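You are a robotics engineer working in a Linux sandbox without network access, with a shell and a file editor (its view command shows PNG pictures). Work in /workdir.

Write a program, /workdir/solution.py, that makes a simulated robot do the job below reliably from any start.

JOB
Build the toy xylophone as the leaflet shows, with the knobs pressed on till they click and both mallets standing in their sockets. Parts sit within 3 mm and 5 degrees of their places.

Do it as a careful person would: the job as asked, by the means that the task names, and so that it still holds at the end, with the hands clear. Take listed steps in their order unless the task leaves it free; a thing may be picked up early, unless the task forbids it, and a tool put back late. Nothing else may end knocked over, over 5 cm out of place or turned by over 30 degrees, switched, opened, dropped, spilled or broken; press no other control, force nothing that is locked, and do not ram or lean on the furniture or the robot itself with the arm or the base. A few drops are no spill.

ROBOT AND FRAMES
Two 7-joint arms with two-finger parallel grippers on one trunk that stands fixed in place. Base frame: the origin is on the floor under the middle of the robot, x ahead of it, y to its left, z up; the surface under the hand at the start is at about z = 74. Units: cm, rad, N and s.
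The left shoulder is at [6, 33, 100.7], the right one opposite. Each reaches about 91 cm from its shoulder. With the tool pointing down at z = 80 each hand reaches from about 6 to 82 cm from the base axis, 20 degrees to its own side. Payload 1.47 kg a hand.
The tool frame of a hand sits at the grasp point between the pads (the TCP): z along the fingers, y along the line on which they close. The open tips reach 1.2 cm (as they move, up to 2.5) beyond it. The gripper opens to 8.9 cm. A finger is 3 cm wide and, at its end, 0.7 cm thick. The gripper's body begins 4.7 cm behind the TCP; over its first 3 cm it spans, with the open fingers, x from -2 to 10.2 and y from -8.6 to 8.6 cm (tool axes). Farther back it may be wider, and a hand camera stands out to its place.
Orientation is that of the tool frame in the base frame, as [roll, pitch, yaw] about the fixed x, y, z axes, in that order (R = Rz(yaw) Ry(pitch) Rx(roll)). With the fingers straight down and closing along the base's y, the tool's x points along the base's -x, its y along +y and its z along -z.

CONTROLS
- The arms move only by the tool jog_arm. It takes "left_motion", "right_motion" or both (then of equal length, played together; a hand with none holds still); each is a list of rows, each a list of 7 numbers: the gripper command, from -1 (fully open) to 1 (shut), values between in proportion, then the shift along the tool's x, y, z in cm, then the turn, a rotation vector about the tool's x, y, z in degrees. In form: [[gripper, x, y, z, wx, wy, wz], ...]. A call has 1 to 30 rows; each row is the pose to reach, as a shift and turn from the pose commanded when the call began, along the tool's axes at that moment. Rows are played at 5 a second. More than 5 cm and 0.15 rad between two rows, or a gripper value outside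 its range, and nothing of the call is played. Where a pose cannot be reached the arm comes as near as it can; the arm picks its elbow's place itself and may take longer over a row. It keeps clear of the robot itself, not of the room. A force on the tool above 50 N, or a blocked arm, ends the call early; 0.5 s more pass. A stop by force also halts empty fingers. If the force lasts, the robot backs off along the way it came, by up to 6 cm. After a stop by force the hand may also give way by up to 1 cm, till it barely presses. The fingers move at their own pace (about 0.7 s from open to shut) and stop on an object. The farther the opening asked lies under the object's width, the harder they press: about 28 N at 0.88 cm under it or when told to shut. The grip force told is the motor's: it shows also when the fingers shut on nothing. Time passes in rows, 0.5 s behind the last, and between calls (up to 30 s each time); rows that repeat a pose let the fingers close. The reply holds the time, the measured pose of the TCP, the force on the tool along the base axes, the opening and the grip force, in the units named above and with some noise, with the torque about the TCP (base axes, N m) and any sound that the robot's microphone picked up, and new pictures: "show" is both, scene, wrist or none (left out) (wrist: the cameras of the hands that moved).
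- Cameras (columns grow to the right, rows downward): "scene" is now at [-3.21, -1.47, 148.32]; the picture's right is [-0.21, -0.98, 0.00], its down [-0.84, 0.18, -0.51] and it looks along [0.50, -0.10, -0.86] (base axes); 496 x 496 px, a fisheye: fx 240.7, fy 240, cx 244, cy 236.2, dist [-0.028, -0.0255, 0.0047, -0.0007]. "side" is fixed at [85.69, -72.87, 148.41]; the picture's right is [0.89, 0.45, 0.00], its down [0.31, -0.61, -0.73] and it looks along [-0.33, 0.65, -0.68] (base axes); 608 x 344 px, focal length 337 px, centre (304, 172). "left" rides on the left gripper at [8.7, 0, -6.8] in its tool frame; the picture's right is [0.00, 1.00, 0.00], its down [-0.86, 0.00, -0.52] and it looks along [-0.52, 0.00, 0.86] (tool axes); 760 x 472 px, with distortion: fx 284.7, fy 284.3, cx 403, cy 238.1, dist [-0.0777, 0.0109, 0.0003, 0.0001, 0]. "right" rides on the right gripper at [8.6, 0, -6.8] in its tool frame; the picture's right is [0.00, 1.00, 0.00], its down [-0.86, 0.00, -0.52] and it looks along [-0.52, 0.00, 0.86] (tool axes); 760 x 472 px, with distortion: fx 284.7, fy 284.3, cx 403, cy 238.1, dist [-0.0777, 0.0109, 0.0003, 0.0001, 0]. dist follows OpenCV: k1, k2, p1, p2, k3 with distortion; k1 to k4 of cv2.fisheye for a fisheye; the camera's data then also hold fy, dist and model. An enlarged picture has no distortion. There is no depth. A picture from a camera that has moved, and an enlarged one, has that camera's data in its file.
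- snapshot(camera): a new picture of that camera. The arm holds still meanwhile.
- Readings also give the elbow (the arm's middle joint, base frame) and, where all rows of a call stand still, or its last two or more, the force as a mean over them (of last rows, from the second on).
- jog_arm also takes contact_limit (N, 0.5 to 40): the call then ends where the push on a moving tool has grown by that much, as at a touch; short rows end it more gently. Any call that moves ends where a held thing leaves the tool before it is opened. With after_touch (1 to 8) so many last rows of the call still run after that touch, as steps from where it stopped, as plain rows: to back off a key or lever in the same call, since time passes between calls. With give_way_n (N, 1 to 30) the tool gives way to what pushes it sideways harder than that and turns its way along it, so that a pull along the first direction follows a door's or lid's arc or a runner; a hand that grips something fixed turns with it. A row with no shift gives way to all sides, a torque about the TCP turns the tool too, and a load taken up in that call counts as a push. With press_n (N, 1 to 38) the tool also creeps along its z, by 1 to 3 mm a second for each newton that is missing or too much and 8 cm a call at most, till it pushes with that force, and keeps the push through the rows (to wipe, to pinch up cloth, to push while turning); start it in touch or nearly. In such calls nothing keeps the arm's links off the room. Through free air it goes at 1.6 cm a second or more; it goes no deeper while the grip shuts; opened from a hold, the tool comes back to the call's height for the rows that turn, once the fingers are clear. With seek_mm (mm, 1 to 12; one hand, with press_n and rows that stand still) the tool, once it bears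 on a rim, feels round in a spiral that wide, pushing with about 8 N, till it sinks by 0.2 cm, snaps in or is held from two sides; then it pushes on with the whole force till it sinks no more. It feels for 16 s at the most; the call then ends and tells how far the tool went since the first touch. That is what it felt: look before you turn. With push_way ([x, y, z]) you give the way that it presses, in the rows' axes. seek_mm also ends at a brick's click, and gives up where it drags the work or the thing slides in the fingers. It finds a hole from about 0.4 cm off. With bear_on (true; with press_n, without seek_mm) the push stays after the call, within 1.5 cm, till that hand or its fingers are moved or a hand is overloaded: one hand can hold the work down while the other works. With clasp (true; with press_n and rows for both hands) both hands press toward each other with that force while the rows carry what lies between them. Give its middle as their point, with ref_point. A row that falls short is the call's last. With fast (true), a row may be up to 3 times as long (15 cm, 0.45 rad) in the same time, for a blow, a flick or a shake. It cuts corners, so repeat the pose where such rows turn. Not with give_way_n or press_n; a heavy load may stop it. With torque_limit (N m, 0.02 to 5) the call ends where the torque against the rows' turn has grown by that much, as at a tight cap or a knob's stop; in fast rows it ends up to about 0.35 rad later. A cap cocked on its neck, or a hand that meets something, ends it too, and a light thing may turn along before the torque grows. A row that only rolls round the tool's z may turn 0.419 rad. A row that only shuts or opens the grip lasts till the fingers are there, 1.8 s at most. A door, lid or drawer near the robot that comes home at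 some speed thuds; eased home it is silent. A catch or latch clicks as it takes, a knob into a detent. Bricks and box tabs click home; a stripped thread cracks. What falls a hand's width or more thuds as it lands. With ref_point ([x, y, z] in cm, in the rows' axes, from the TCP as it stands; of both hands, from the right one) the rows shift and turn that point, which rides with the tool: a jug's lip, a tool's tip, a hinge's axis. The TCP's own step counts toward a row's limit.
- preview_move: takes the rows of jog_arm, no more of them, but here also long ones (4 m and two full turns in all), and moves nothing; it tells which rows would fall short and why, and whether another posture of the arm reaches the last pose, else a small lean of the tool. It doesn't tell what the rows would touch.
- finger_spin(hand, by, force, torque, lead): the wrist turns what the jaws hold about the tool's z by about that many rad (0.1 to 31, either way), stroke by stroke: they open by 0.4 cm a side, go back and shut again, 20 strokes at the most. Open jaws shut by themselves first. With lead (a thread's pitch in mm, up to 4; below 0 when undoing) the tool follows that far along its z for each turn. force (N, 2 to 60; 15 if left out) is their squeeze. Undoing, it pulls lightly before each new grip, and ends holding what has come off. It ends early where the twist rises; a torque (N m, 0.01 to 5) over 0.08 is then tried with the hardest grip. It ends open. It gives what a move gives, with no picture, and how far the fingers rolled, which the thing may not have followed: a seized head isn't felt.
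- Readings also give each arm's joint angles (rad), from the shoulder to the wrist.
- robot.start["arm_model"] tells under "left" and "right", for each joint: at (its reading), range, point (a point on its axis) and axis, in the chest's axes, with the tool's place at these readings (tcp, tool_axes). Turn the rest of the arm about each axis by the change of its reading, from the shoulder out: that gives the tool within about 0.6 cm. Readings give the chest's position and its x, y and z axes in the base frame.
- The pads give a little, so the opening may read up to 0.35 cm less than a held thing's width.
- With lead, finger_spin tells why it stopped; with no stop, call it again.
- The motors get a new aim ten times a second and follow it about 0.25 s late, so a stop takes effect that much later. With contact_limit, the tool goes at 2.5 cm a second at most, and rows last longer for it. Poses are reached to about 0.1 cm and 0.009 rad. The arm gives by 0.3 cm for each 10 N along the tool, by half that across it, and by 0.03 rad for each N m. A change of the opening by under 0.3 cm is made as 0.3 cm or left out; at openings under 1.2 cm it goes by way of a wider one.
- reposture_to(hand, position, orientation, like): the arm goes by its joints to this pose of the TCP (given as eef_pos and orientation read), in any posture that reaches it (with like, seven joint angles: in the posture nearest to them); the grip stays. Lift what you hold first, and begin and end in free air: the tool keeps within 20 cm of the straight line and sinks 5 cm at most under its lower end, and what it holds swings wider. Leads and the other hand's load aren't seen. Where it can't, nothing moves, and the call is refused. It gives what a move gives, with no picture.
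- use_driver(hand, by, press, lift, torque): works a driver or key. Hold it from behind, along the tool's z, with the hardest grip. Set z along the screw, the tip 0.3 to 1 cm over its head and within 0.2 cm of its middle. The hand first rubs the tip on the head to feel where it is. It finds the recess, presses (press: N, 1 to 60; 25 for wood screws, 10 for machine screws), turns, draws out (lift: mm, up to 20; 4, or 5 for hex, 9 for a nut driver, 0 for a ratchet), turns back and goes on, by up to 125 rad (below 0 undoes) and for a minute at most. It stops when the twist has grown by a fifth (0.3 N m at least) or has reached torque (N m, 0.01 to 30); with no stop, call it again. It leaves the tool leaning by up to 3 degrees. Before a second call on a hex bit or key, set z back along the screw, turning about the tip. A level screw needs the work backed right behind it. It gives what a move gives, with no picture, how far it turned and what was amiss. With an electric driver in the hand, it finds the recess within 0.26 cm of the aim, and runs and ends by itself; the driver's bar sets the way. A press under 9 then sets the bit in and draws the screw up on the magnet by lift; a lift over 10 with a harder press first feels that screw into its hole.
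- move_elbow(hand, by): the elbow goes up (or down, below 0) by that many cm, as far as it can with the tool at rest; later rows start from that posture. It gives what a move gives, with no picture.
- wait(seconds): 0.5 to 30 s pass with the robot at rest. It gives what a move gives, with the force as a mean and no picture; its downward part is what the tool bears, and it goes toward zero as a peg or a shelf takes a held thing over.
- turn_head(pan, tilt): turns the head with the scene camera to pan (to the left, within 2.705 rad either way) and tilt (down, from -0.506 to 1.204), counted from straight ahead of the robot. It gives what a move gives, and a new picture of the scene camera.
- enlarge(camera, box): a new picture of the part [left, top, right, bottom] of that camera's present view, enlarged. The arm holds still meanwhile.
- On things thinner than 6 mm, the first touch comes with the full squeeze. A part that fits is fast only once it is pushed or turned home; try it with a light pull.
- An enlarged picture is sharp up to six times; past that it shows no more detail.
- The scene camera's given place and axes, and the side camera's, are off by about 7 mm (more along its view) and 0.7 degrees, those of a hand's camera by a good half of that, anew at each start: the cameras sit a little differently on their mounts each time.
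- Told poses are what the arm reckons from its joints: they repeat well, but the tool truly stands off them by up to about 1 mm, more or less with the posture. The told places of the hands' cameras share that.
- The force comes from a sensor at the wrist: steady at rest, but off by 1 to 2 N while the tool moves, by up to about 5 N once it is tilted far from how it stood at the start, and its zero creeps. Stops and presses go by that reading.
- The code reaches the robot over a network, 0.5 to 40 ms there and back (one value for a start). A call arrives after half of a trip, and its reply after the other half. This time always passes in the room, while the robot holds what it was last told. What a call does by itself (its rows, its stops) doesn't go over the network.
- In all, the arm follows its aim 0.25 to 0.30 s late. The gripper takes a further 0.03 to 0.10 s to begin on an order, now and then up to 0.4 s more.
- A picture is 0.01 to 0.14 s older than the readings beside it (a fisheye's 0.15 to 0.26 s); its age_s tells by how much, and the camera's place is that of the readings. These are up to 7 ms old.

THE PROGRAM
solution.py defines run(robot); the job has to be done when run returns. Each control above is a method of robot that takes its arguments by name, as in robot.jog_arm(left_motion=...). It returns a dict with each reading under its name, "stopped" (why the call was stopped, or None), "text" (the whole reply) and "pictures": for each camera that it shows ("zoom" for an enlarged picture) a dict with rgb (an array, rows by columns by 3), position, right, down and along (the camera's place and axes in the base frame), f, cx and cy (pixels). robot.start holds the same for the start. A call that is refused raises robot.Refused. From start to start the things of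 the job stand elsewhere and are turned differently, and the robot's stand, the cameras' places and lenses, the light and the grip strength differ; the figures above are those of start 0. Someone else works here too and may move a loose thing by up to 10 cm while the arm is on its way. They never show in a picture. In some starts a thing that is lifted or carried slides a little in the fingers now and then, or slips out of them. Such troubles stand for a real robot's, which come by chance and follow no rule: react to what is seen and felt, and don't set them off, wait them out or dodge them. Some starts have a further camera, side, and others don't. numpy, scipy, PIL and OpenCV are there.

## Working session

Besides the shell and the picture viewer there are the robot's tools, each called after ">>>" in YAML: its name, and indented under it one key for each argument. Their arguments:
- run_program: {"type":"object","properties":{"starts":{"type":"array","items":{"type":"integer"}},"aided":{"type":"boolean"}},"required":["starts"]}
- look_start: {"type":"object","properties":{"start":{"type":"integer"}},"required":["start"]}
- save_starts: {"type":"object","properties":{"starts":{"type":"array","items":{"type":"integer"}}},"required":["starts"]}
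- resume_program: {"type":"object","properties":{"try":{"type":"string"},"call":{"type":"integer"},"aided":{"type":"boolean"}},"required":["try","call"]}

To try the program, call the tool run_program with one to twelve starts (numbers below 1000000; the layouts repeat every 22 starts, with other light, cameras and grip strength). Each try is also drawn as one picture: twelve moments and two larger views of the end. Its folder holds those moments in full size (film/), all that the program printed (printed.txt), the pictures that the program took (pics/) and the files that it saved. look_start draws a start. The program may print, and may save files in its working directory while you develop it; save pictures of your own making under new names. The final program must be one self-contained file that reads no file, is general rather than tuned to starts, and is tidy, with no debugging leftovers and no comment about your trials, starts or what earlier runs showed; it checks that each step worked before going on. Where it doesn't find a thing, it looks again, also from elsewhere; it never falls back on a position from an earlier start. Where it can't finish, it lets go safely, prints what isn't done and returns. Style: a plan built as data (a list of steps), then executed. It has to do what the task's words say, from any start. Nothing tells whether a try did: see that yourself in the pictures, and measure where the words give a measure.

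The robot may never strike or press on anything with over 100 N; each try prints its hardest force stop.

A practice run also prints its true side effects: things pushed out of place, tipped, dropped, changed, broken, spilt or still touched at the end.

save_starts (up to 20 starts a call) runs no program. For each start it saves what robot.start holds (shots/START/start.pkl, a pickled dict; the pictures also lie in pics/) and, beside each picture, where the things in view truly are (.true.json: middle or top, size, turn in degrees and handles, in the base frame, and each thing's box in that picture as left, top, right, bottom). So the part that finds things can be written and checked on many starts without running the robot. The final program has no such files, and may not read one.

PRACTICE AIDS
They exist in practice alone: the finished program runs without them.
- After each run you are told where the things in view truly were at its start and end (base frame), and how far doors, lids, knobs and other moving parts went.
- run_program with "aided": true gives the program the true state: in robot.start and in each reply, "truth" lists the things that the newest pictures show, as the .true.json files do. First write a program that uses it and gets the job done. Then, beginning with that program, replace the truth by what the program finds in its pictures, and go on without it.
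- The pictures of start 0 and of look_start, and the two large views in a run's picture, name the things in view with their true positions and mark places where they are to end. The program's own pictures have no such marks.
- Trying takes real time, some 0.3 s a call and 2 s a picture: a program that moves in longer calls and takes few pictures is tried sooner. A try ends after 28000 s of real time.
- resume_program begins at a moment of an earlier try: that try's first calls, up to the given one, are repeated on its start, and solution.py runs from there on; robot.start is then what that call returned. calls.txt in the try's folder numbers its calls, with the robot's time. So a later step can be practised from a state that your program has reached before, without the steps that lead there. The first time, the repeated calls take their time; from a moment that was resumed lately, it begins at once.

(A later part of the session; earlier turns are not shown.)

```bash
cd /workdir && cat src/50_arm.py src/70_scene.py
```

```text
# ---------------------------------------------------------------- the arms

STRETCH = 64.9          # from the shoulder to the wrist, at the most
WRIST_BACK, WRIST_SIDE = 24.7, 7.6


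class Chain:
    """The kinematics and the bulk of one arm."""

    def __init__(self, model, chest):
        self.at, self.limits = np.array(model["at"]), np.array(model["range"])
        self.points = apply(chest, model["point"])
        self.axes = unit(np.array(model["axis"])) @ chest[:3, :3].T
        home = pose(model["tcp"])
        home[:3, :3] = Rotation.from_matrix(np.array(model["tool_axes"]).T).as_matrix()
        self.home, self.shoulder = chest @ home, self.points[0]
        self.outward = np.sign(self.shoulder[1])

    def forward(self, q):
        """A point on each joint's axis, those axes, and the pose of the tool."""
        T, points, axes = np.eye(4), np.empty((7, 3)), np.empty((7, 3))
        for k, (point, axis) in enumerate(zip(self.points, self.axes)):
            points[k], axes[k] = T[:3, :3] @ point + T[:3, 3], T[:3, :3] @ axis
            turn = pose(turn=axis * (q[k] - self.at[k]))
            turn[:3, 3] = point - turn[:3, :3] @ point
            T = T @ turn
        return points, axes, T @ self.home

    def follow(self, q, goal, rounds=12):
        """The joints after the least motion to a pose; None if it is out of reach."""
        for _ in range(rounds):
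            points, axes, T = self.forward(q)
            error = np.r_[(goal[:3, 3] - T[:3, 3]) / 100,
                          cv2.Rodrigues(goal[:3, :3] @ T[:3, :3].T)[0].ravel()]
            if norm(error[:3]) < 5e-4 and norm(error[3:]) < 3e-3:
                free = (q > self.limits[:, 0] + 0.1) & (q < self.limits[:, 1] - 0.1)
                return q if free.all() else None
            J = np.r_[np.cross(axes, T[:3, 3] - points).T / 100, axes.T]
            step = J.T @ np.linalg.solve(J @ J.T + 2e-5 * np.eye(6), error)
            q = q + step / max(1, norm(step) / 0.4)
        return None

    def balls(self, q):
        """Balls (x, y, z, radius) that hold the links."""
        points, axes, T = self.forward(q)
        shoulder, upper, elbow, wrist = points[[1, 2, 3, 5]]
        back = axes[4] * (axes[4] @ (elbow - wrist))
        flange = T[:3, 3] - WRIST_BACK * T[:3, 2]
        knuckle, joint = self.outward * axes[3], self.outward * axes[5]
        balls = [(*(shoulder + s * (upper - shoulder)), 6.0) for s in (0.3, 0.6, 0.9)]
        balls += [(*elbow, 5.8), (*(elbow + 7.5 * knuckle), 5.8), (*wrist, 5.0),
                  (*((flange + wrist) / 2), 4.8), (*(flange - T[:3, 2]), 5.0),
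                  (*(flange + 3 * T[:3, 2]), 4.6)]
        balls += [(*(wrist + s * back + out * knuckle), 5.2)
                  for s, out in ((0.88, 8), (0.78, 7), (0.72, 2), (0.6, 0), (0.5, 0))]
        balls += [(*(wrist + s * back + out * joint), 4.4)
                  for s, out in ((0.4, 0.5), (0.3, 2.5), (0.2, 5.5), (0.1, 7), (0, 7))]
        return np.array(balls)

    def stretch(self, T):
        """The least distance from shoulder to wrist, and the last joint's angle, at a pose."""
        x, y, z = (T[:3, 3] - self.shoulder) @ T[:3, :3]
        return np.hypot(z - WRIST_BACK, np.hypot(x, y) - WRIST_SIDE), np.arctan2(y, x)

    def outward_of(self, T):
        """The level way from the shoulder to the flange."""
        return (T[:3, 3] - WRIST_BACK * T[:3, 2] - self.shoulder) * (1, 1, 0)

    def strain(self, T):
        """How awkward a pose is; infinite where it is out of reach."""
        stretch, roll = self.stretch(T)
        if stretch > STRETCH - 0.4 or abs(roll) > 160 * DEG:
            return np.inf
        return (0.1 * max(stretch - 60, 0) ** 2 + max(abs(roll) / DEG - 80, 0) / 40
                + 0.15 * max(30 - norm(self.outward_of(T)), 0))

    def drawn_in(self, T):
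        """The pose, moved toward the shoulder as far as it is out of reach."""
        for _ in range(3):
            excess = max(self.stretch(T)[0] - STRETCH + 0.6, 0)
            T = shifted(T, -excess * unit(self.outward_of(T)))
        return T

    def line(self, A, B):
        """Rows from one pose to another, turning the way round that the wrist allows."""
        ends = []
        for T in (A, B):
            yaw, pitch, roll = tool_angles(T)
            bearing = np.arctan2(*self.outward_of(T)[1::-1])
            ends.append(np.r_[T[:3, 3], bearing + wrap(yaw - bearing), pitch, roll])
        way = ends[1] - ends[0]
        rows = int(max(norm(way[:3]) / 4, np.abs(way[3:]).sum() / 0.14)) + 1
        return [tool(v[:3], *v[3:]) for v in np.linspace(*ends, rows + 1)[1:]]

    def posture(self, T, swivel=0.0):
        """Joint angles for a pose, with the elbow up, or swung inward by the swivel."""
        q = np.array([-swivel, -0.2, swivel, 2.0, 0, 1.2, 0])
        for row in self.line(self.forward(q)[2], T):
            q = q if q is None else self.follow(q, row)
        return q


class Obstacles:
    """Points that an arm has to keep clear of."""
    AMPLE = 1.5
    MARGINS = {"hand": 0.4}

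    def __init__(self, points):
        self.points, self.tree = points, cKDTree(points, balanced_tree=False)

    def room(self, T, solids):
        """How far solids at the pose T stay from the obstacles, at most AMPLE."""
        centres, least = apply(T, [solid.centre for solid in solids]), self.AMPLE
        nearest = self.tree.query(centres, distance_upper_bound=20)[0]
        for solid, centre, distance in zip(solids, centres, nearest):
            margin = self.MARGINS.get(solid.material, 0)
            reach = solid.radius + margin + max(least, 0)
            if centre[2] - reach < TABLE_Z > apply(T, solid.points)[:, 2].min() - 2 * margin:
                return -1.0
            if distance < reach:
                near = self.points[self.tree.query_ball_point(centre, reach)]
                least = min(least, solid.distance(apply(inv(T), near)).min() - margin)
        return least

    def drive(self, chain, q, poses, solids, room):
        """The joints after going through the poses; None if it falls short or comes too near."""
        if q is None or any(self.room(blend(A, B, s), solids) < room
                            for A, B in zip(poses, poses[1:]) for s in (1, 2 / 3, 1 / 3)):
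            return None
        for T in poses[1:]:
            q = chain.follow(q, T)
            if q is None:
                return None
            balls = chain.balls(q)
            nearest = self.tree.query(balls[:, :3], distance_upper_bound=9)[0]
            if (np.minimum(nearest, balls[:, 2] - TABLE_Z) < balls[:, 3] + 0.8).any():
                return None
        return q

    def route(self, chain, q, A, B, solids):
        """Rows that lead clear from A to B, and the joints at their end, or None for both."""
        room = min(0.9, self.room(A, solids) - 0.1, self.room(B, solids) - 0.1)
        top = max(A[2, 3], B[2, 3])
        ways = [[raised(A, up * (A[2, 3] < 100)), raised(B, up * (B[2, 3] < 100))] for up in (3, 9)]
        for z in (top + up for up in (0, 6, 12, 20) if top + up < 116):
            a, b = raised(A, z - A[2, 3]), raised(B, z - B[2, 3])
            middle = chain.line(a, b)
            middle = middle[len(middle) // 2]
            ways += [[a, b], [a, shifted(middle, (44 - middle[0, 3], -0.3 * middle[1, 3], 0)), b]]
        for way in [[]] * bool(apart(A, B)[0] < 4) + ways:
            stops = [A, *map(chain.drawn_in, way), B]
            poses = [A] + [row for a, b in zip(stops, stops[1:]) for row in chain.line(a, b) + [b]]
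            end = self.drive(chain, q, poses, solids, room)
            if end is not None:
                return poses[1:], end
        return None, None

    def reach(self, chain, q, A, B, solids):
        return None if q is None else self.route(chain, q, A, B, solids)[1]


class Arm:
    """One arm with its hand and camera. `aim` is the pose last commanded."""

    def __init__(self, robot, side):
        self.robot, self.side = robot, side
        chest = pose(robot.start["chest position"])
        chest[:3, :3] = Rotation.from_matrix(np.array(robot.start["chest axes"]).T).as_matrix()
        self.chain = Chain(robot.start["arm_model"][side], chest)
        self.rest = tool((41, 33, 110) if side == "left" else (38, -42, 110), 0)
        self.mount, self.gain = np.eye(4), np.ones(3, np.float32)
        self.read(robot.start)
        self.aim, self.opening = self.measured, OPEN

    def read(self, reply):
        self.measured = pose(reply[f"{self.side}_eef_pos"])
        angles = reply[f"{self.side}_orientation"]
        self.measured[:3, :3] = Rotation.from_euler("xyz", angles).as_matrix()
        self.joints = np.array(reply[f"{self.side}_joint angles"])
        self.gap = float(np.clip(reply[f"{self.side}_finger_gap"], 0, OPEN))
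        self.force = np.array(reply[f"{self.side}_contact_force"])
        self.reply = reply
        note(self, reply)  #dbg

    def play(self, poses, **options):
        """Goes through the poses; tells whether it got to the last one without a stop."""
        for k in range(0, len(poses), 30):
            rows = [[1 - 2 * self.opening / OPEN, *step[:3], *step[3:] / DEG]
                    for step in (twist(inv(self.aim) @ T) for T in poses[k:k + 30])]
            self.read(self.robot.jog_arm(**{f"{self.side}_motion": rows}, **options))
            self.aim = poses[k + len(rows) - 1]
            if self.reply["stopped"] or "out of reach" in self.reply["text"]:
                self.aim = self.measured
                return False
        return True

    def glide(self, goal, step=1.0, **options):
        """Goes straight to a near pose in short rows."""
        distance, angle = apart(self.aim, goal)
        rows = int(max(distance / step, angle / 0.06)) + 1
        return self.play([blend(self.aim, goal, (k + 1) / rows) for k in range(rows)], **options)

    def feel(self, goal, limit, step):
        """Goes straight to a pose, but stops at a touch; tells how far it fell short."""
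        start = self.aim
        if self.glide(goal, step, contact_limit=limit):
            return 0.0
        way = goal[:3, 3] - start[:3, 3]
        share = np.clip((self.measured[:3, 3] - start[:3, 3]) @ way / (way @ way), 0, 1)
        if "row's line" in (self.reply["stopped"] or ""):
            self.aim = blend(start, goal, share)
        return (1 - share) * norm(way)

    def grip(self, opening):
        self.opening = opening
        self.play([self.aim] * 2)

    def take_posture(self, T, joints):
        angles = Rotation.from_matrix(T[:3, :3]).as_euler("xyz")
        self.read(self.robot.reposture_to(hand=self.side, position=list(T[:3, 3]),
                                          orientation=list(angles), like=list(joints)))
        self.aim = self.measured if self.reply["stopped"] else T

    def raise_elbow(self):
        self.read(self.robot.move_elbow(hand=self.side, by=20))

    def look(self):
        self.play([self.aim] * 2, show="wrist")
        picture = self.reply["pictures"][self.side]
        self.gain = balance(picture["rgb"], self.gain)
        keep(self, picture)  #dbg
        return View(picture, self.gain, self.mount, self.gap)

    def skin(self):
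        """Points round the whole arm, at a safe distance."""
        hand = [(*apply(self.aim, at), 6.0) for at in ((0, 0, -2), (0, 0, -11), (7, 0, -9))]
        balls = np.r_[self.chain.balls(self.joints), hand]
        ways = unit(grid(*[np.linspace(-1, 1, 6)] * 3))
        return (balls[:, None, :3] + (balls[:, None, 3:] + 2.5) * ways).reshape(-1, 3)


# ---------------------------------------------------------------- the workplace

SURVEY_PLACES = ((58, 33), (77, 33), (73, 5), (53, 5))
SURVEY_SHIFTS = ((0, 0), (-6, 7), (-14, -5), (2, -7))


class Workplace:
    """The two arms, and what is known of the table."""

    def __init__(self, robot):
        self.arms = [Arm(robot, side) for side in ("left", "right")]
        self.things, self.base, self.seated = [], None, []
        self.clutter, self.clutter_points = Clutter(), np.zeros((0, 3))

    def scene(self, *without):
        return [(thing.pose, thing.solids) for thing in self.things if thing not in without]

    def obstacles(self, arm, *without):
        return Obstacles(np.concatenate(
            [self.clutter_points] + [other.skin() for other in self.arms if other is not arm]
            + [thing.skin for thing in self.things if thing not in without]))

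    def travel(self, arm, goal, held=None, load=()):
        """Takes a hand through free air; `load` is the bulk of what it holds."""
        solids = hand_solids(max(arm.gap, arm.opening)) + CAMERA_BODY + list(load)
        obstacles = self.obstacles(arm, held)
        rows, _ = obstacles.route(arm.chain, arm.joints, arm.aim, goal, solids)
        if rows is None:
            arm.raise_elbow()
            log("elbow", arm.joints)  #dbg
            rows, _ = obstacles.route(arm.chain, arm.joints, arm.aim, goal, solids)
        if rows is None:
            raise NoWay(f"the {arm.side} arm finds no clear way")
        if not arm.play(rows):
            raise Trouble(f"the {arm.side} arm was stopped: {arm.reply['stopped']}")

    def park(self, arm, swivel=0.0):
        if apart(arm.aim, arm.rest)[0] > 1:
            self.travel(arm, arm.rest)
        joints = arm.chain.posture(arm.rest, swivel)
        if np.abs(joints - arm.joints).max() > 0.05:
            arm.take_posture(arm.rest, joints)

    def look_down(self, arm, x, y, z=112):
        """A picture straight down from a place, with the fingers shut out of the way."""
        T = tool((0, 0, 0), 0, 31 * DEG)
        arm.opening = 0.0
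        self.travel(arm, shifted(T, (x, y, z) - (T @ CAMERA)[:3, 3]))
        return arm.look()

    def calibrate(self, arm, views):
        """Finds how the camera sits on the hand, from three pictures of the base."""
        found = detect(views, BASE, BASE.solids)
        if not found:
            return False
        centre, close = found[0].place, []
        bearing = np.arctan2(*(centre - arm.chain.shoulder)[1::-1])
        arm.opening = OPEN
        for yaw in bearing + arm.chain.outward * np.array([105, 0, -105]) * DEG:
            aside = 3 * np.array([np.cos(yaw), np.sin(yaw)])
            self.travel(arm, arm.chain.drawn_in(tool((*centre[:2] + aside, TABLE_Z + 20), yaw)))
            close.append(arm.look())
        base = resting(found[0].pose, BASE.solids, (3, 3, 0.01, 0.001, 0.001, 0.3))
        mount = Estimate(np.eye(4), [0.5] * 3 + [0.005] * 3)
        fit(close, [base], [], (20, 12, 6, 3, 2), mount)
        log("mount", arm.side, twist(mount.pose) * [1, 1, 1, 57.3, 57.3, 57.3], base.pose[:3, 3], yaw_of(base.pose) / DEG, base.share)  #dbg
        views += close
        if base.share > 0.8:
            arm.mount = mount.pose
        for view in views:
            view.pose = view.told @ arm.mount
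        return base.share > 0.8

    def map(self, views):
        self.clutter = Clutter()
        for view in views:
            self.clutter.carve(view)
        for thing in self.things:
            self.clutter.erase(thing)
        self.clutter_points = self.clutter.points()

    def look_round(self, arm, attempt):
        """Pictures of an arm's side of the table, from other places at each attempt."""
        views, (dx, dy) = [], SURVEY_SHIFTS[attempt % len(SURVEY_SHIFTS)]
        for x, y in SURVEY_PLACES:
            with contextlib.suppress(NoWay):
                views.append(self.look_down(arm, x + dx, arm.chain.outward * (y + dy)))
        return views

    def take_stock(self, views):
        """Finds the base and all that lies about, and maps the rest."""
        known, self.things = self.things, []
        for kind in (BASE, LEAFLET, HOLDER, *PARTS):
            seats = [seat for seated, seat in self.seated if seated is kind]
            if len(seats) == kind.count:
                continue
            solids = self.base.solids if kind is BASE and self.base else list(kind.solids)
            self.things += detect(views, kind, solids, self.things,
                                  [thing.pose for thing in known if thing.kind is kind],
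                                  [(self.base.pose @ seat, kind.solids) for seat in seats]
                                  )[:kind.count - len(seats)]
            if not self.things:
                self.things = known
                raise Trouble("the base was not found")
            self.base = self.things[0]
        self.map(views)
        log("stock", [k.name for k in (BASE, LEAFLET, HOLDER, *PARTS) if sum(t.kind is k for t in self.things) + sum(s is k for s, _ in self.seated) < k.count], [(t.kind.name, t.place[:2].round(1)) for t in self.things if known and not any(o.kind is t.kind and norm(o.place - t.place) < 1 for o in known)])  #dbg

    def get_ready(self):
        """Calibrates both cameras and takes stock."""
        views = []
        for arm in self.arms:
            arm.take_posture(arm.rest, arm.chain.posture(arm.rest))
        for arm in self.arms:
            own = [arm.look()]
            for attempt in range(len(SURVEY_SHIFTS)):
                self.clutter_points = np.zeros((0, 3))
                own += self.look_round(arm, attempt)
                self.map(views + own)
                if self.calibrate(arm, own):
                    break
            else:
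                raise Trouble("the base was not found")
            self.park(arm)
            views += own
        self.take_stock(views)

    def look_again(self, attempt):
        views = []
        for arm in self.arms:
            self.park(arm)
        for arm in self.arms:
            views += [arm.look(), *self.look_round(arm, attempt)]
            self.park(arm)
        self.take_stock(views)

    def free_seats(self, step):
        """The poses of the seats of a step that are still empty."""
        return [self.base.pose @ seat for seat in step.seats if not any(
            kind is step.kind and norm((seat - taken)[:3, 3]) < 1 for kind, taken in self.seated)]
```

```bash
cd /workdir && cat src/75_plan.py src/80_skill.py src/90_run.py
```

```text
# ---------------------------------------------------------------- choosing a way to carry a part

HOVER = 6.0                 # the height from which the hand looks at a part before it takes it
SIGHT = 3.0                 # the height over its posts at which a part is first lined up
SWIVELS = (0.0, 0.35, 0.7, -0.35)
SLACKS = (1.4, 0.8)         # how much wider than a part the fingers open to take it
RELEASE_SLACK = 0.7
LEAST_ROOM = 0.15
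EASY = 9.0                  # a move that costs more is better made by way of a bare spot


class Hold:
    """How the hand takes a part: poses of the tool in the frame of the part.

    A skewed hand turns the part as it shuts, from the pose `before` to the pose `after`."""

    def __init__(self, kind, cost, offset, pitch, roll=0.0, skew=0.0):
        tip, half = tip_of(kind.width), kind.width / 2
        T = pose(turn=(roll, 0, 0)) @ tool((0, 0, 0), 0, pitch)
        pad = apply(T, grid(np.linspace(-1.5, 1.5, 16), [0], np.linspace(tip - 4.2, tip, 22)))
        lowest = kind.grip[0] if not roll else 0.1 + (half + 0.68) * abs(np.sin(roll))
        lift = lowest - pad[:, 2].min()
        patch = pad[pad[:, 2] + lift < kind.grip[1]]
        T = shifted(T, (*-patch.mean(0)[:2], lift))
        self.before, self.after = (upright(offset, 0, 0, yaw) @ T for yaw in (skew, 0))
        self.span = kind.width / np.cos(skew) + (np.ptp(patch[:, 0]) + 0.4) * abs(np.tan(skew))
        self.cost = cost


def square_holds(kind):
    """Holds that are true enough to seat a part, and in which the camera sees an end of it."""
    holds = [Hold(kind, 0.25 * rank + 0.6 * (pitch / 15) ** 2, offset, pitch * DEG)
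             for rank, offset in enumerate(kind.offsets) for pitch in (0, 10, 20, 30, 40)]
    ends = [(s * (kind.bounds[1, 0] - 0.4), 0, kind.bounds[1, 2]) for s in SIDES]
    return [hold for hold in holds if kind.turns > 2 or any(
        -0.8 < down / along < 0.6 for _, down, along in apply(inv(hold.after @ CAMERA), ends))]


def rough_holds(kind):
    """Holds that will do to fetch a part from a far or cramped place."""
    long, holds = kind.turns == 2, []
    rolls = (0, 10, -10, 18, -18)[:5 if kind.width < 2 else 3] if long else (0,)
    for pitch, roll, skew in itertools.product(
            range(-20, 61, 10), rolls, (0, 12, -12, 24, -24, 36, -36, 48, -48) if long else (0,)):
        reach = long * (kind.bounds[1, 0] - 1.1 - kind.width / 2 * abs(np.tan(skew * DEG)))
        cost = (pitch / 35) ** 2 + abs(roll) / 4 + (abs(skew) / 10) ** 1.3
        holds += [Hold(kind, cost + abs(offset) / 4, offset, pitch * DEG, roll * DEG, skew * DEG)
                  for offset in np.linspace(-reach, reach, 2 * int(reach / 1.5) + 1)]
    return holds


@dataclass
class Move:
    """A way to carry a thing from the pose `start` to the pose `goal`."""
    cost: float
    arm: Arm
    hold: Hold
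    thing: Thing
    start: np.ndarray
    opening: float
    goal: np.ndarray = None
    step: Step = None
    swivel: float = 0.0

    @property
    def pick(self):
        return self.start @ self.hold.before

    @property
    def place(self):
        return raised(self.goal @ self.hold.after, self.step.drop)


def hand_cost(arm, obstacles, T, opening):
    """How awkward and how cramped a pose of the hand is; infinite where it is impossible."""
    strain = max(arm.chain.strain(T), arm.chain.strain(raised(T, HOVER)))
    if strain == np.inf:
        return strain
    room = obstacles.room(T, hand_solids(opening) + CAMERA_BODY)
    return strain + 1.2 / room if room > LEAST_ROOM else np.inf


def akin(A, B):
    distance, angle = apart(A, B)
    return distance < 2.5 and angle < 9 * DEG


class Planner:
    """Finds moves that the arms can make without touching anything, as things stand now."""

    def __init__(self, workplace):
        self.arms = workplace.arms
        self.obstacles = functools.lru_cache(maxsize=None)(workplace.obstacles)

    def picks(self, arm, hold, things):
        """The ways to take one of the things with this hold."""
        for thing in things:
            for T in thing.kind.alike(thing.pose):
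                cost, opening = min(
                    (hand_cost(arm, self.obstacles(arm), T @ hold.before, hold.span + slack) - slack,
                     hold.span + slack) for slack in SLACKS)
                if cost < np.inf:
                    yield Move(hold.cost + cost, arm, hold, thing, T, opening)

    def places(self, arm, hold, kind, goals, step):
        """The poses in which a part, so held, can be let go at one of the goals, with costs."""
        costs = [(hand_cost(arm, self.obstacles(arm), raised(T @ hold.after, step.drop),
                            kind.width + RELEASE_SLACK), T)
                 for goal in goals for T in kind.alike(goal)]
        return sorted((place for place in costs if place[0] < np.inf), key=lambda place: place[0])

    def moves(self, things, holds, goals, step):
        """Moves whose two ends are possible, the easiest first."""
        groups = [list(self.picks(arm, hold, things)) for arm in self.arms for hold in holds]
        groups = sorted(filter(None, groups), key=lambda picks: min(pick.cost for pick in picks))
        moves = [replace(pick, goal=goal, step=step,
                         cost=pick.cost + cost + 0.01 * norm(goal[:3, 3] - pick.thing.place))
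                 for picks in groups[:40]
                 for cost, goal in self.places(picks[0].arm, picks[0].hold, things[0].kind,
                                               goals, step)[:40]
                 for pick in picks]
        return sorted(moves, key=lambda move: move.cost)

    def rehearse(self, move):
        """Goes through a move in thought, and sets its swivel; tells the pose at which it fails."""
        arm, kind, pick, place = move.arm, move.thing.kind, move.pick, move.place
        hover, above = raised(pick, HOVER), raised(place, move.step.lead + SIGHT - move.step.drop)
        wide = hand_solids(move.opening) + CAMERA_BODY
        narrow = hand_solids(kind.width + RELEASE_SLACK) + CAMERA_BODY
        load = [kind.bulk.moved(inv(move.hold.after))]
        before, after = self.obstacles(arm), self.obstacles(arm, move.thing)
        if move.hold.span > kind.width and after.room(raised(pick, 0.3), load) < 0.3:
            return pick
        blame = pick
        for move.swivel in SWIVELS:
            q = before.reach(arm.chain, arm.chain.posture(arm.rest, move.swivel), arm.rest, hover,
                             wide)
            q = before.drive(arm.chain, q, [hover, pick, hover], wide, LEAST_ROOM)
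            blame = blame if q is None else place
            q = after.reach(arm.chain, q, hover, above, narrow + load)
            q = after.drive(arm.chain, q, [above, place, above], narrow, LEAST_ROOM)
            if after.reach(arm.chain, q, above, arm.rest, narrow) is not None:
                return None
        return blame

    def best(self, things, holds, goals, step):
        """The easiest move that takes one of the things to one of the goals, or None."""
        failed = []
        for move in self.moves(things, holds, goals, step)[:3000]:
            if not any(arm is move.arm and (akin(T, move.pick) or akin(T, move.place))
                       for arm, T in failed):
                failed.append((move.arm, self.rehearse(move)))
                if failed[-1][1] is None:
                    return move
                if len(failed) > 40:
                    break
        return None

    def spots(self, kind, seats, step):
        """Bare places on the table from which a part is easily brought to one of its seats."""
        ways = [(hold.cost + cost, arm, hold) for arm in self.arms for hold in square_holds(kind)
                for cost, _ in self.places(arm, hold, kind, seats, step)[:1]]
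        if not ways:
            return []
        _, arm, hold = min(ways, key=lambda way: way[0])
        obstacles, half = self.obstacles(arm), kind.bounds[1, 0]
        axis = grid(np.linspace(-half, half, 15), [0], [1])
        yaws = np.arange(6 if kind.turns == 2 else 1) * np.pi / 6
        spots = [upright(x, y, TABLE_Z, yaw)
                 for x, y, yaw in grid(np.arange(30, 72, 5), np.arange(-42, 43, 6), yaws)]
        return [T for T in spots if apply(T, axis)[:, 0].min() > 25
                and obstacles.tree.query(apply(T, axis))[0].min() > kind.width / 2 + 2.5
                and min(hand_cost(arm, obstacles, U @ hold.before, kind.width + SLACKS[0])
                        for U in kind.alike(T)[::max(kind.turns // 6, 1)]) < 1.8]

    def choose(self, things, seats, step):
        """The next move: a part to its seat, or else to a spot from which that is easier."""
        kind = step.kind
        direct = self.best(things, square_holds(kind), seats, step)
        fresh = [thing for thing in things if not (direct and thing.fetched)]
        if fresh and kind is not MALLET and (direct is None or direct.cost > EASY):
            return self.best(fresh, rough_holds(kind), self.spots(kind, seats, step),
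                             LAY_DOWN) or direct
        return direct


# ---------------------------------------------------------------- handling a part

WIDE_SEARCH = (24, 12, 6, 3, 2)
TOUCH = 3.0                 # N
CLEAR = 0.7                 # the height over its posts at which a part is lined up at last


def misfit(kind, A, B):
    """How far, on the level, the ends of a part lie apart in two poses."""
    ends = [(x, 0, 0) for x in kind.bounds[:, 0] * (kind.turns == 2)]
    return norm((apply(A, ends) - apply(B, ends))[:, :2], 1).max()


class Errand:
    """One move being made. `held` is the pose of the part in the frame of the tool."""

    def __init__(self, workplace, move):
        self.workplace, self.move = workplace, move
        self.arm, self.thing, self.kind = move.arm, move.thing, move.thing.kind
        self.seat = inv(workplace.base.pose) @ move.goal
        self.held = None

    def take(self):
        """Looks at the part from close by, grips it and lifts it."""
        workplace, move, arm, thing = self.workplace, self.move, self.arm, self.thing
        workplace.park(arm, move.swivel)
        arm.grip(move.opening)
        workplace.travel(arm, raised(move.pick, HOVER))
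        lean = 0.02 if self.kind is MALLET else 0.003
        part = resting(move.start, thing.solids, (1.5, 1.5, 0.05, lean, lean, 0.1))
        fit([arm.look()], [part], workplace.scene(thing), WIDE_SEARCH)
        log(" at pick", part.share, part.change * SHOW, part.doubt[:2])  #dbg
        if part.share < SURE:
            raise Trouble(f"the {self.kind.name} is not where it was")
        move.start = thing.pose = raised(part.pose, move.start[2, 3] - part.pose[2, 3])
        arm.glide(raised(move.pick, HOVER - 1))
        if arm.feel(move.pick, TOUCH + 1, 0.5) > 0.25:
            raise Trouble(f"the fingers met something beside the {self.kind.name}")
        arm.grip(0.0)
        self.held = inv(move.hold.after)
        log(" gap", arm.gap, arm.force)  #dbg
        self.check_grip()
        arm.glide(raised(move.pick, HOVER), 1.5)
        self.inspect()

    def check_grip(self):
        if not self.kind.width - 0.5 < self.arm.gap < self.move.hold.span + 0.3:
            raise Trouble(f"the fingers do not hold the {self.kind.name}")

    def inspect(self, *others):
        """Sees how the part lies in the fingers, and where other things are; gives its pose."""
        view = self.arm.look()
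        self.check_grip()
        guess = view.tool @ self.held
        pads = guess @ pose(apply(inv(self.held), (0, 0, tip_of(self.kind.width) - 0.5)))
        sway = 0.05 if self.kind is MALLET else 0.002
        scene = self.workplace.scene(self.thing, *[self.workplace.base] * len(others))
        part = Estimate(guess, (0.5, 0.15, 0.01, sway, sway, 0.02), self.thing.solids, pads)
        fit([view], [part, *others], scene, WIDE_SEARCH)
        slid = Estimate(guess, (1, 0.15, 0.3, 0.05, 0.15, 0.05), self.thing.solids, pads)
        fit([view], [slid], scene + [(other.pose, other.solids) for other in others], WIDE_SEARCH)
        log(" held", part.share, part.change * SHOW, "loose", slid.share, slid.change * SHOW, "true", true_change(self.kind, guess, pads), *[x for o in others for x in ("base", o.share, o.change[:3])])  #dbg
        if slid.share > part.share + 0.15:
            part, self.held = slid, inv(view.tool) @ slid.pose
        return part.pose

    def bring(self, T):
        """Carries the part to a pose."""
        self.workplace.travel(self.arm, T @ inv(self.held), self.thing,
                              [self.kind.bulk.moved(self.held)])

    def line_up(self):
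        """Holds the part just over its posts; gives the pose of the tool that seats it."""
        arm, base = self.arm, self.workplace.base
        for look in range(4):
            seen = resting(base.pose, base.solids, (1, 1, 0.1, 0.003, 0.003, 0.05))
            part = self.inspect(seen)
            if seen.share < SURE:
                raise Trouble("the base is not where it was")
            base.pose = upright(*seen.pose[:2, 3], TABLE_Z, yaw_of(seen.pose))
            seat = seen.pose @ self.seat
            if self.kind.turns > 2:
                seat = seat @ spun(yaw_of(inv(seat) @ part))
            home = seat @ inv(part) @ arm.aim
            error = misfit(self.kind, part, seat)
            log("   misfit", error, "height", part[2, 3] - seat[2, 3])  #dbg
            arm.glide(raised(home, self.move.step.lead + CLEAR))
            if look and error < 0.12:
                break
        return home

    def lower(self, home):
        """Lets the part down over its posts; tells whether it went onto them."""
        arm, step = self.arm, self.move.step
        goal = raised(home, step.drop)
        f0 = arm.force  #dbg
        short = arm.feel(goal, TOUCH, 0.2)
        log(" lower", short, arm.force - f0)  #dbg
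        if short + step.drop > step.lead - 0.45:
            return False
        if short > 0.1:
            short = arm.feel(goal, 10, 0.2)
            log(" lower", short, arm.force - f0)  #dbg
        return short < 0.3

    def press(self, home):
        arm = self.arm
        arm.feel(home, TOUCH, 0.15)
        log(" touch at", arm.measured[2, 3] - home[2, 3])  #dbg
        if arm.measured[2, 3] - home[2, 3] > self.move.step.lead - 0.12:
            return False
        for limit in (10, 20, 30, 40):
            arm.feel(raised(home, -1.5), limit, 0.1)
            log(" press", limit, arm.measured[2, 3] - home[2, 3], arm.force, arm.gap)  #dbg
            if "click" in arm.reply["text"]:
                break
        return True

    def let_go(self, rise):
        self.arm.grip(self.kind.width + RELEASE_SLACK)
        self.held = None
        self.arm.glide(raised(self.arm.aim, rise), 1.5)

    def put_in(self):
        """Puts the part into its seat, and sees that it sits there."""
        arm, base, step = self.arm, self.workplace.base, self.move.step
        self.bring(raised(base.pose @ self.seat, step.lead + SIGHT))
        for _ in range(3):
            home = self.line_up()
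            if (self.press if step.click else self.lower)(home):
                break
            arm.glide(raised(home, step.lead + CLEAR), 0.5)
        else:
            raise Trouble(f"the {self.kind.name} does not go into its seat")
        self.let_go(step.lead + SIGHT - step.drop)
        seen = resting(base.pose, base.solids, (1, 1, 0.1, 0.003, 0.003, 0.05))
        part = resting(base.pose @ self.seat, self.thing.solids, (0.5, 0.5, 0.5, 0.05, 0.05, 0.05))
        fit([arm.look()], [part, seen], self.workplace.scene(self.thing, base))
        log(" seated", part.share, twist(inv(seen.pose @ self.seat) @ part.pose) * SHOW, "base", seen.share, seen.change * SHOW)  #dbg
        off = twist(inv(seen.pose @ self.seat) @ part.pose)
        if part.share < 0.5 or norm(off[:2]) > 0.4 or off[2] > 0.5:
            self.thing.pose = part.pose
            raise Trouble(f"the {self.kind.name} does not sit right")
        self.workplace.things.remove(self.thing)
        self.workplace.seated.append((self.kind, self.seat))
        base.solids += [solid.moved(self.seat) for solid in self.thing.solids]

    def lay_down(self, goal):
        """Lays the part on the table."""
        place = raised(goal @ self.move.hold.after, 0.1)
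        self.workplace.travel(self.arm, raised(place, SIGHT + (self.kind is MALLET)), self.thing,
                              [self.kind.bulk.moved(self.held)])
        self.arm.feel(place, TOUCH, 0.4)
        self.let_go(SIGHT)
        self.thing.pose = goal

    def make(self):
        self.take()
        if self.move.step is LAY_DOWN:
            self.lay_down(self.move.goal)
            self.thing.fetched = True
        else:
            self.put_in()
        self.workplace.park(self.arm, self.move.swivel)

    def give_up(self):
        """Puts the part back if the hand still has it, and draws the hand clear."""
        arm = self.arm
        if self.held is not None and arm.gap > self.kind.width - 0.5:
            self.lay_down(self.move.start)
        elif arm.aim[2, 3] < self.move.pick[2, 3] + HOVER - 0.5:
            arm.grip(max(self.move.opening, arm.gap + RELEASE_SLACK))
            arm.glide(raised(arm.aim, HOVER), 1.5)


# ---------------------------------------------------------------- the job

PATIENCE = 5                # so many setbacks in one step, and the job is given up


def carry_out(workplace, step):
    """Fills the seats of one step, looking the table over anew after each setback."""
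    setbacks = 0
    while seats := workplace.free_seats(step):
        things = [thing for thing in workplace.things if thing.kind is step.kind]
        move = things and Planner(workplace).choose(things, seats, step)
        errand = move and Errand(workplace, move)
        try:
            if not errand:
                raise Trouble(f"no {step.kind.name} was found within reach")
            mark(workplace, move)  #dbg
            errand.make()
        except Trouble as trouble:
            log("TROUBLE", trouble); print(f"[{NOW[0]:.0f}]", trouble)  #dbg
            if errand:
                errand.give_up()
            setbacks += 1
            if setbacks == PATIENCE:
                raise
            workplace.look_again(setbacks - 1)


def run(robot):
    workplace = Workplace(robot)
    steps = list(PLAN)
    try:
        workplace.get_ready()
        while steps:
            carry_out(workplace, steps[0])
            del steps[0]
        print("The xylophone is built.")
    except (Trouble, robot.Refused) as trouble:
        print(f"Stopped: {trouble}. Not fitted:", ", ".join(step.kind.name for step in steps))
```

```bash
cd /workdir; for f in dev/build.sh dev/hooks.py dev/run_b.py dev/ed.py dev/world.py dev/tplan.py dev/tdbg.py /tmp/t.py; do echo "#### $f"; cat $f; done; ls runs | tail -30
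```

```text
#### dev/build.sh
#!/bin/bash
# dev build: build.sh dev/run_x.py ; final: build.sh final
cd /workdir
if [ "$1" = final ]; then cat src/*.py | grep -v '#dbg$' > solution.py; else cat src/*.py dev/hooks.py $1 > solution.py; fi
python3 -m py_compile solution.py && wc -l solution.py; rm -rf __pycache__
#### dev/hooks.py


import pickle, time
np.set_printoptions(precision=2, suppress=True, linewidth=200)
SHOTS, NOW, CALLS, MARKS = [], [0.0], [0], {}
SHOW = np.array([1, 1, 1, 57.3, 57.3, 57.3])
LOGF = open("log.txt", "w") if "OFFLINE" not in globals() else None
def log(*a):
    print(f"[{NOW[0]:.0f}|c{CALLS[0]}|s{len(SHOTS)-1}]", *[round(float(x), 2) if isinstance(x, (float, np.floating)) else x for x in a], flush=True, file=LOGF)
def note(arm, reply):
    NOW[0] = reply["time_s"]; CALLS[0] += NOW[0] > 0
    odd = [l for l in reply["text"].split("\n") if l and not l.startswith(("left_", "right_", "time_s", "chest", "head", "stopped", "truth")) and "picture" not in l and "joints allow" not in l]
    stop = reply["stopped"] or ""
    if "as much as was asked" in stop and len(stop) < 190: stop = ""
    if (stop or odd) and reply["time_s"] > 0: log("  !", arm.side, stop[:200], [o[:200] for o in odd], arm.force)
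def true_change(kind, guess, frame):
    truth = SHOTS[-1].get("truth")
    if not truth: return ""
    truth = truth["things"] if isinstance(truth, dict) else truth
    mid = apply(guess, kind.bounds.mean(0))
    near = min((t for t in truth if kind.name in t["name"]), key=lambda t: norm(t["centre"] - mid), default=None)
    if near is None or norm(near["centre"] - mid) > 8: return "-"
    return f"{(near['centre'] - mid) @ frame[:3, :3]} t{near['tilt']}"
def mark(w, move):
    log("MOVE", describe(move))
    MARKS[CALLS[0]] = dict(dump(w), seated=[(k.name, s) for k, s in w.seated], gains=[a.gain for a in w.arms], aims=[a.aim for a in w.arms], openings=[a.opening for a in w.arms], fetched=[t.fetched for t in w.things])
def keep(arm, picture):
    SHOTS.append(dict(side=arm.side, pic={k: v for k, v in picture.items() if k != "rgb"}, gap=arm.gap, gain=arm.gain, mount=arm.mount, q=arm.joints, aim=arm.aim, call=CALLS[0], truth=arm.reply.get("truth"), fits=[]))
def fitted(views, e):
    if len(views) == 1 and SHOTS and np.allclose(views[0].eye, (views[0].told @ SHOTS[-1]["mount"])[:3, 3]) and np.allclose(views[0].told[:3, 3], SHOTS[-1]["pic"]["position"]):
        name = next((k.name for k in (BASE, LEAFLET, HOLDER, *PARTS) if k.solids[0] is e.solids[0]), None)
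        SHOTS[-1]["fits"].append(dict(name=name, n=len(e.solids), guess=e.guess, pose=e.pose, share=e.share, frame=e.frame, spread=e.spread))
def dump(w):
    return dict(things=[(t.kind.name, t.pose) for t in w.things], heights=w.clutter.heights.astype(np.uint8), mounts=[a.mount for a in w.arms], joints=[a.joints for a in w.arms])
def describe(m):
    h=m.hold;y,p,r=tool_angles(h.after)/DEG;sk=yaw_of(h.before@inv(h.after))/DEG
    return f'{m.thing.kind.name} {m.arm.side[0]} c{m.cost:.0f} p{p:.0f} o{h.after[0,3]:.0f}'+(f' r{r:.0f}' if abs(r)>1 else '')+(f' k{sk:.0f}' if abs(sk)>1 else '')+(f' s{m.swivel}' if m.swivel else '')+f' {m.start[0,3]:.0f},{m.start[1,3]:.0f}'+(' LAY' if m.step is LAY_DOWN else '')+f' >{m.goal[0,3]:.0f},{m.goal[1,3]:.0f}'
#### dev/run_b.py
_run = run
def run(robot):
    try: _run(robot)
    except Exception as t:
        import traceback; log(traceback.format_exc()); print("CRASH", repr(t))
    finally:
        pickle.dump(dict(shots=SHOTS, marks=MARKS), open("log.pkl", "wb"))
#### dev/ed.py
def sub(f,a,b):
    f='/workdir/'+f;s=open(f).read();assert s.count(a)==1,(f,s.count(a),a);open(f,'w').write(s.replace(a,b))
def between(f,a,b,new):
    f='/workdir/'+f;s=open(f).read();assert s.count(a)==1,(f,s.count(a),a);i=s.index(a);j=s.index(b,i+1) if b else len(s);open(f,'w').write(s[:i]+new+s[j:])
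#### dev/world.py
exec(open('/workdir/dev/load.py').read())
KINDS={k.name:k for k in (BASE,LEAFLET,HOLDER,*PARTS)}
def world(st,path=None):
    class R: start=pickle.load(open(f'/workdir/shots/{st%22}/start.pkl','rb'))
    w=Workplace(R)
    d=pickle.load(open(path or f'/workdir/dev/worlds/{st}.pkl','rb'))
    w.things=[Thing(KINDS[n],T,KINDS[n].solids) for n,T in d['things']];w.base=w.things[0]
    w.clutter.heights=d['heights'].astype(float);w.clutter_points=w.clutter.points()
    for a,m in zip(w.arms,d['mounts']): a.mount=m;a.aim=a.rest;a.joints=a.chain.posture(a.rest)
    return w
def topview(things,cl,S=4):
    im=cv2.applyColorMap(np.uint8(np.clip(cl.heights.reshape(len(cl.XS),-1)[::-1,::-1]*10,0,255)),cv2.COLORMAP_BONE);im=cv2.resize(im,None,fx=S/2,fy=S/2,interpolation=0)
    for t in things:
        for s in t.solids:
            p=apply(t.pose,s.points);p=np.c_[(80-p[:,1])*S,(110-p[:,0])*S].astype(np.int32)
            cv2.polylines(im,[cv2.convexHull(p)],True,tuple(int(min(255,c*1.3+20)) for c in COLOURS.get(s.material,(200,200,200))),1)
    return im
def views_of(d):
    return [View(s['pic'],s['gain'],d['mounts'][s['side']=='right'],s['gap']) for s in d['shots']]
exec(open('/workdir/dev/viz.py').read())
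from PIL import Image
ASSEMBLY=list(BASE.solids)
class Run:
        s.path='/workdir/runs/'+path;s.d=pickle.load(open(s.path+'/log.pkl','rb'));s.shots=s.d['shots']
        s.files=sorted((f for f in glob.glob(s.path+'/pics/*.png') if not f.split('/')[-1].startswith('000')),key=lambda f:int(f.split('/')[-1].split('_')[0]))
    def view(s,k):
        h=s.shots[k];pic=dict(h['pic']);pic['rgb']=np.array(Image.open(s.files[k]).convert('RGB'))
        return View(pic,h['gain'],h['mount'],h['gap'])
    def solids(s,f):
        if f['name']!='base': return KINDS[f['name']].solids
        out=list(BASE.solids)
        for st in PLAN:
            for T in st.seats:
                if len(out)+len(st.kind.solids)<=f['n']+0: out+=[x.moved(T) for x in st.kind.solids]
                else: return out
        return out
    def items(s,k): return [(f['pose'],s.solids(f)) for f in s.shots[k]['fits']]
    def over(s,k,**kw): return overlay(s.view(k),s.items(k),**kw)
def world_at(R,call):
    st=int(R.path.split('start')[-1])
    class B: start=pickle.load(open(f'/workdir/shots/{st%22}/start.pkl','rb'))
    w=Workplace(B);d=R.d['marks'][max(c for c in R.d['marks'] if c<=call)]
    w.things=[Thing(KINDS[n],T,list(KINDS[n].solids)) for n,T in d['things']];w.base=w.things[0]
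    w.seated=[(KINDS[n],s) for n,s in d['seated']]
    for k,s in w.seated: w.base.solids+=[x.moved(s) for x in k.solids]
    w.clutter.heights=d['heights'].astype(float);w.clutter_points=w.clutter.points()
    for a,m,q,T in zip(w.arms,d['mounts'],d['joints'],d['aims']): a.mount=m;a.aim=T;a.joints=q
    return w
#### dev/tplan.py
exec(open('/workdir/dev/world.py').read())
log=lambda *a:None
def describe(m):
    h=m.hold;y,p,r=tool_angles(h.after)/DEG;sk=yaw_of(h.before@inv(h.after))/DEG
    return f'{m.thing.kind.name[:4]} {m.arm.side[0]} c{m.cost:.0f} p{p:.0f} o{h.after[0,3]:.0f}'+(f' r{r:.0f}' if abs(r)>1 else '')+(f' k{sk:.0f}' if abs(sk)>1 else '')+(f' s{m.swivel}' if m.swivel else '')+(f' >{m.goal[0,3]:.0f},{m.goal[1,3]:.0f}' if m.step is LAY_DOWN else '')
for st in map(int,sys.argv[1:]):
    w=world(st);out=[];t0=time.time();w.base.solids=list(w.base.solids)
    for step in PLAN:
        seats=list(step.seats);n=0
        while seats:
            things=[t for t in w.things if t.kind is step.kind];t1=time.time();n+=1
            m=Planner(w).choose(things,[w.base.pose@s for s in seats],step) if n<10 else None;t1=time.time()-t1
            if m is None: out.append(f'**{step.kind.name[:4]} NONE {t1:.0f}s');th=max(things,key=lambda t:t.place[0]);k=0
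            else:
                th=m.thing;k=int(np.argmin([norm((w.base.pose@s)[:3,3]-m.goal[:3,3]) for s in seats]))
                if m.cost>7 or m.step is LAY_DOWN or t1>5: out.append(describe(m)+(f' {t1:.0f}s' if t1>5 else ''))
                if m.step is LAY_DOWN: th.pose=m.goal;th.fetched=True;continue
            w.things.remove(th);s=seats.pop(k);w.base.solids+=[x.moved(s) for x in step.kind.solids]
    print(st,f'{time.time()-t0:.0f}s',' | '.join(out),flush=True)
#### dev/tdbg.py
exec(open('/workdir/dev/world.py').read())
def upto(st,kind):
    w=world(st);w.base.solids=list(w.base.solids)
    for s in PLAN:
        if s.kind is kind: return w,s
        w.things=[t for t in w.things if t.kind is not s.kind];w.base.solids+=[x.moved(T) for T in s.seats for x in s.kind.solids]
def why(ob,chain,q,poses,solids):
    for i,T in enumerate(poses):
        q=chain.follow(q,T)
        if q is None: return f'ik{i}/{len(poses)}'
        b=chain.balls(q);d,j=ob.tree.query(b[:,:3]);k=np.argmin(d-b[:,3])
        if d[k]-b[k,3]<.8: return f'ball{k} {i}/{len(poses)} {ob.points[j[k]]} q{q}'
        if ob.room(T,solids)<.15: return f'hand{i}/{len(poses)}'
    return q
if __name__=='__main__':
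  for st,kind in((9,KNOB),(20,MALLET)):
    w,s=upto(st,kind);P=Planner(w);th=[t for t in w.things if t.kind is kind];print([t.place for t in th])
    for t in th:
      for m in P.moves([t],[w.base.pose@x for x in s.seats],s)[:1]:
        a=m.arm;pick=m.start@m.hold;ob=w.obstacles(a);print(st,a.side,m.cost,pick[:3,3],tool_angles(pick)/DEG,(m.goal@m.hold)[:3,3],tool_angles(m.goal@m.hold)/DEG,P.rehearse(m))
        for sw in SWIVELS:
            q=a.chain.posture(a.rest,sw);h=raised(pick,15)
            print('   ',sw,why(ob,a.chain,q,a.chain.line(a.rest,h)+a.chain.line(h,pick),hand_solids(m.opening)))
#### /tmp/t.py
exec(open('/workdir/dev/world.py').read())
for r,k0,k1,kind in (('013_start14',66,75,BARS[5]),('013_start10',163,172,KNOB),('013_start10',193,202,KNOB),('013_start19',142,151,KNOB),('013_start19',198,207,KNOB),('013_start2',74,83,KEEPER)):
    R=Run(r);w=world_at(R,R.shots[k0]['call']);vs=[R.view(k) for k in range(k0,k1+1)]
    scene=[(t.pose,t.solids) for t in w.things if t.kind is not kind]
    print(r,{(tuple(t['centre']),t['tilt'],t['yaw']) for k in range(k0,k1+1) for t in R.shots[k]['truth'] if kind.name in t['name']})
    t0=time.time();S=suspects(vs,kind,scene,np.arange(20,101,.6),np.arange(-62,66,.6));print(len(S),time.time()-t0)
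    for p in S:
        near=sorted(vs,key=lambda v:norm(v.eye-p))[:4];t0=time.time()
        print(p,end='');e=locate(near,kind,scene,attitudes(near,kind,p));print('     ->',apply(e.pose,kind.bulk.centre),round(np.arccos(min(1,e.pose[2,2]))/DEG),round(yaw_of(e.pose)/DEG),f'{time.time()-t0:.1f}s')
008_start6
008_start7
008_start8
008_start9
009_start0
010_start0
010_start1
011_start1
011_start11
011_start12
011_start13
011_start15
011_start16
011_start18
011_start20
012_start11
012_start13
012_start3
013_start0
013_start1
013_start10
013_start14
013_start16
013_start17
013_start19
013_start2
013_start21
013_start6
013_start7
013_start9
```

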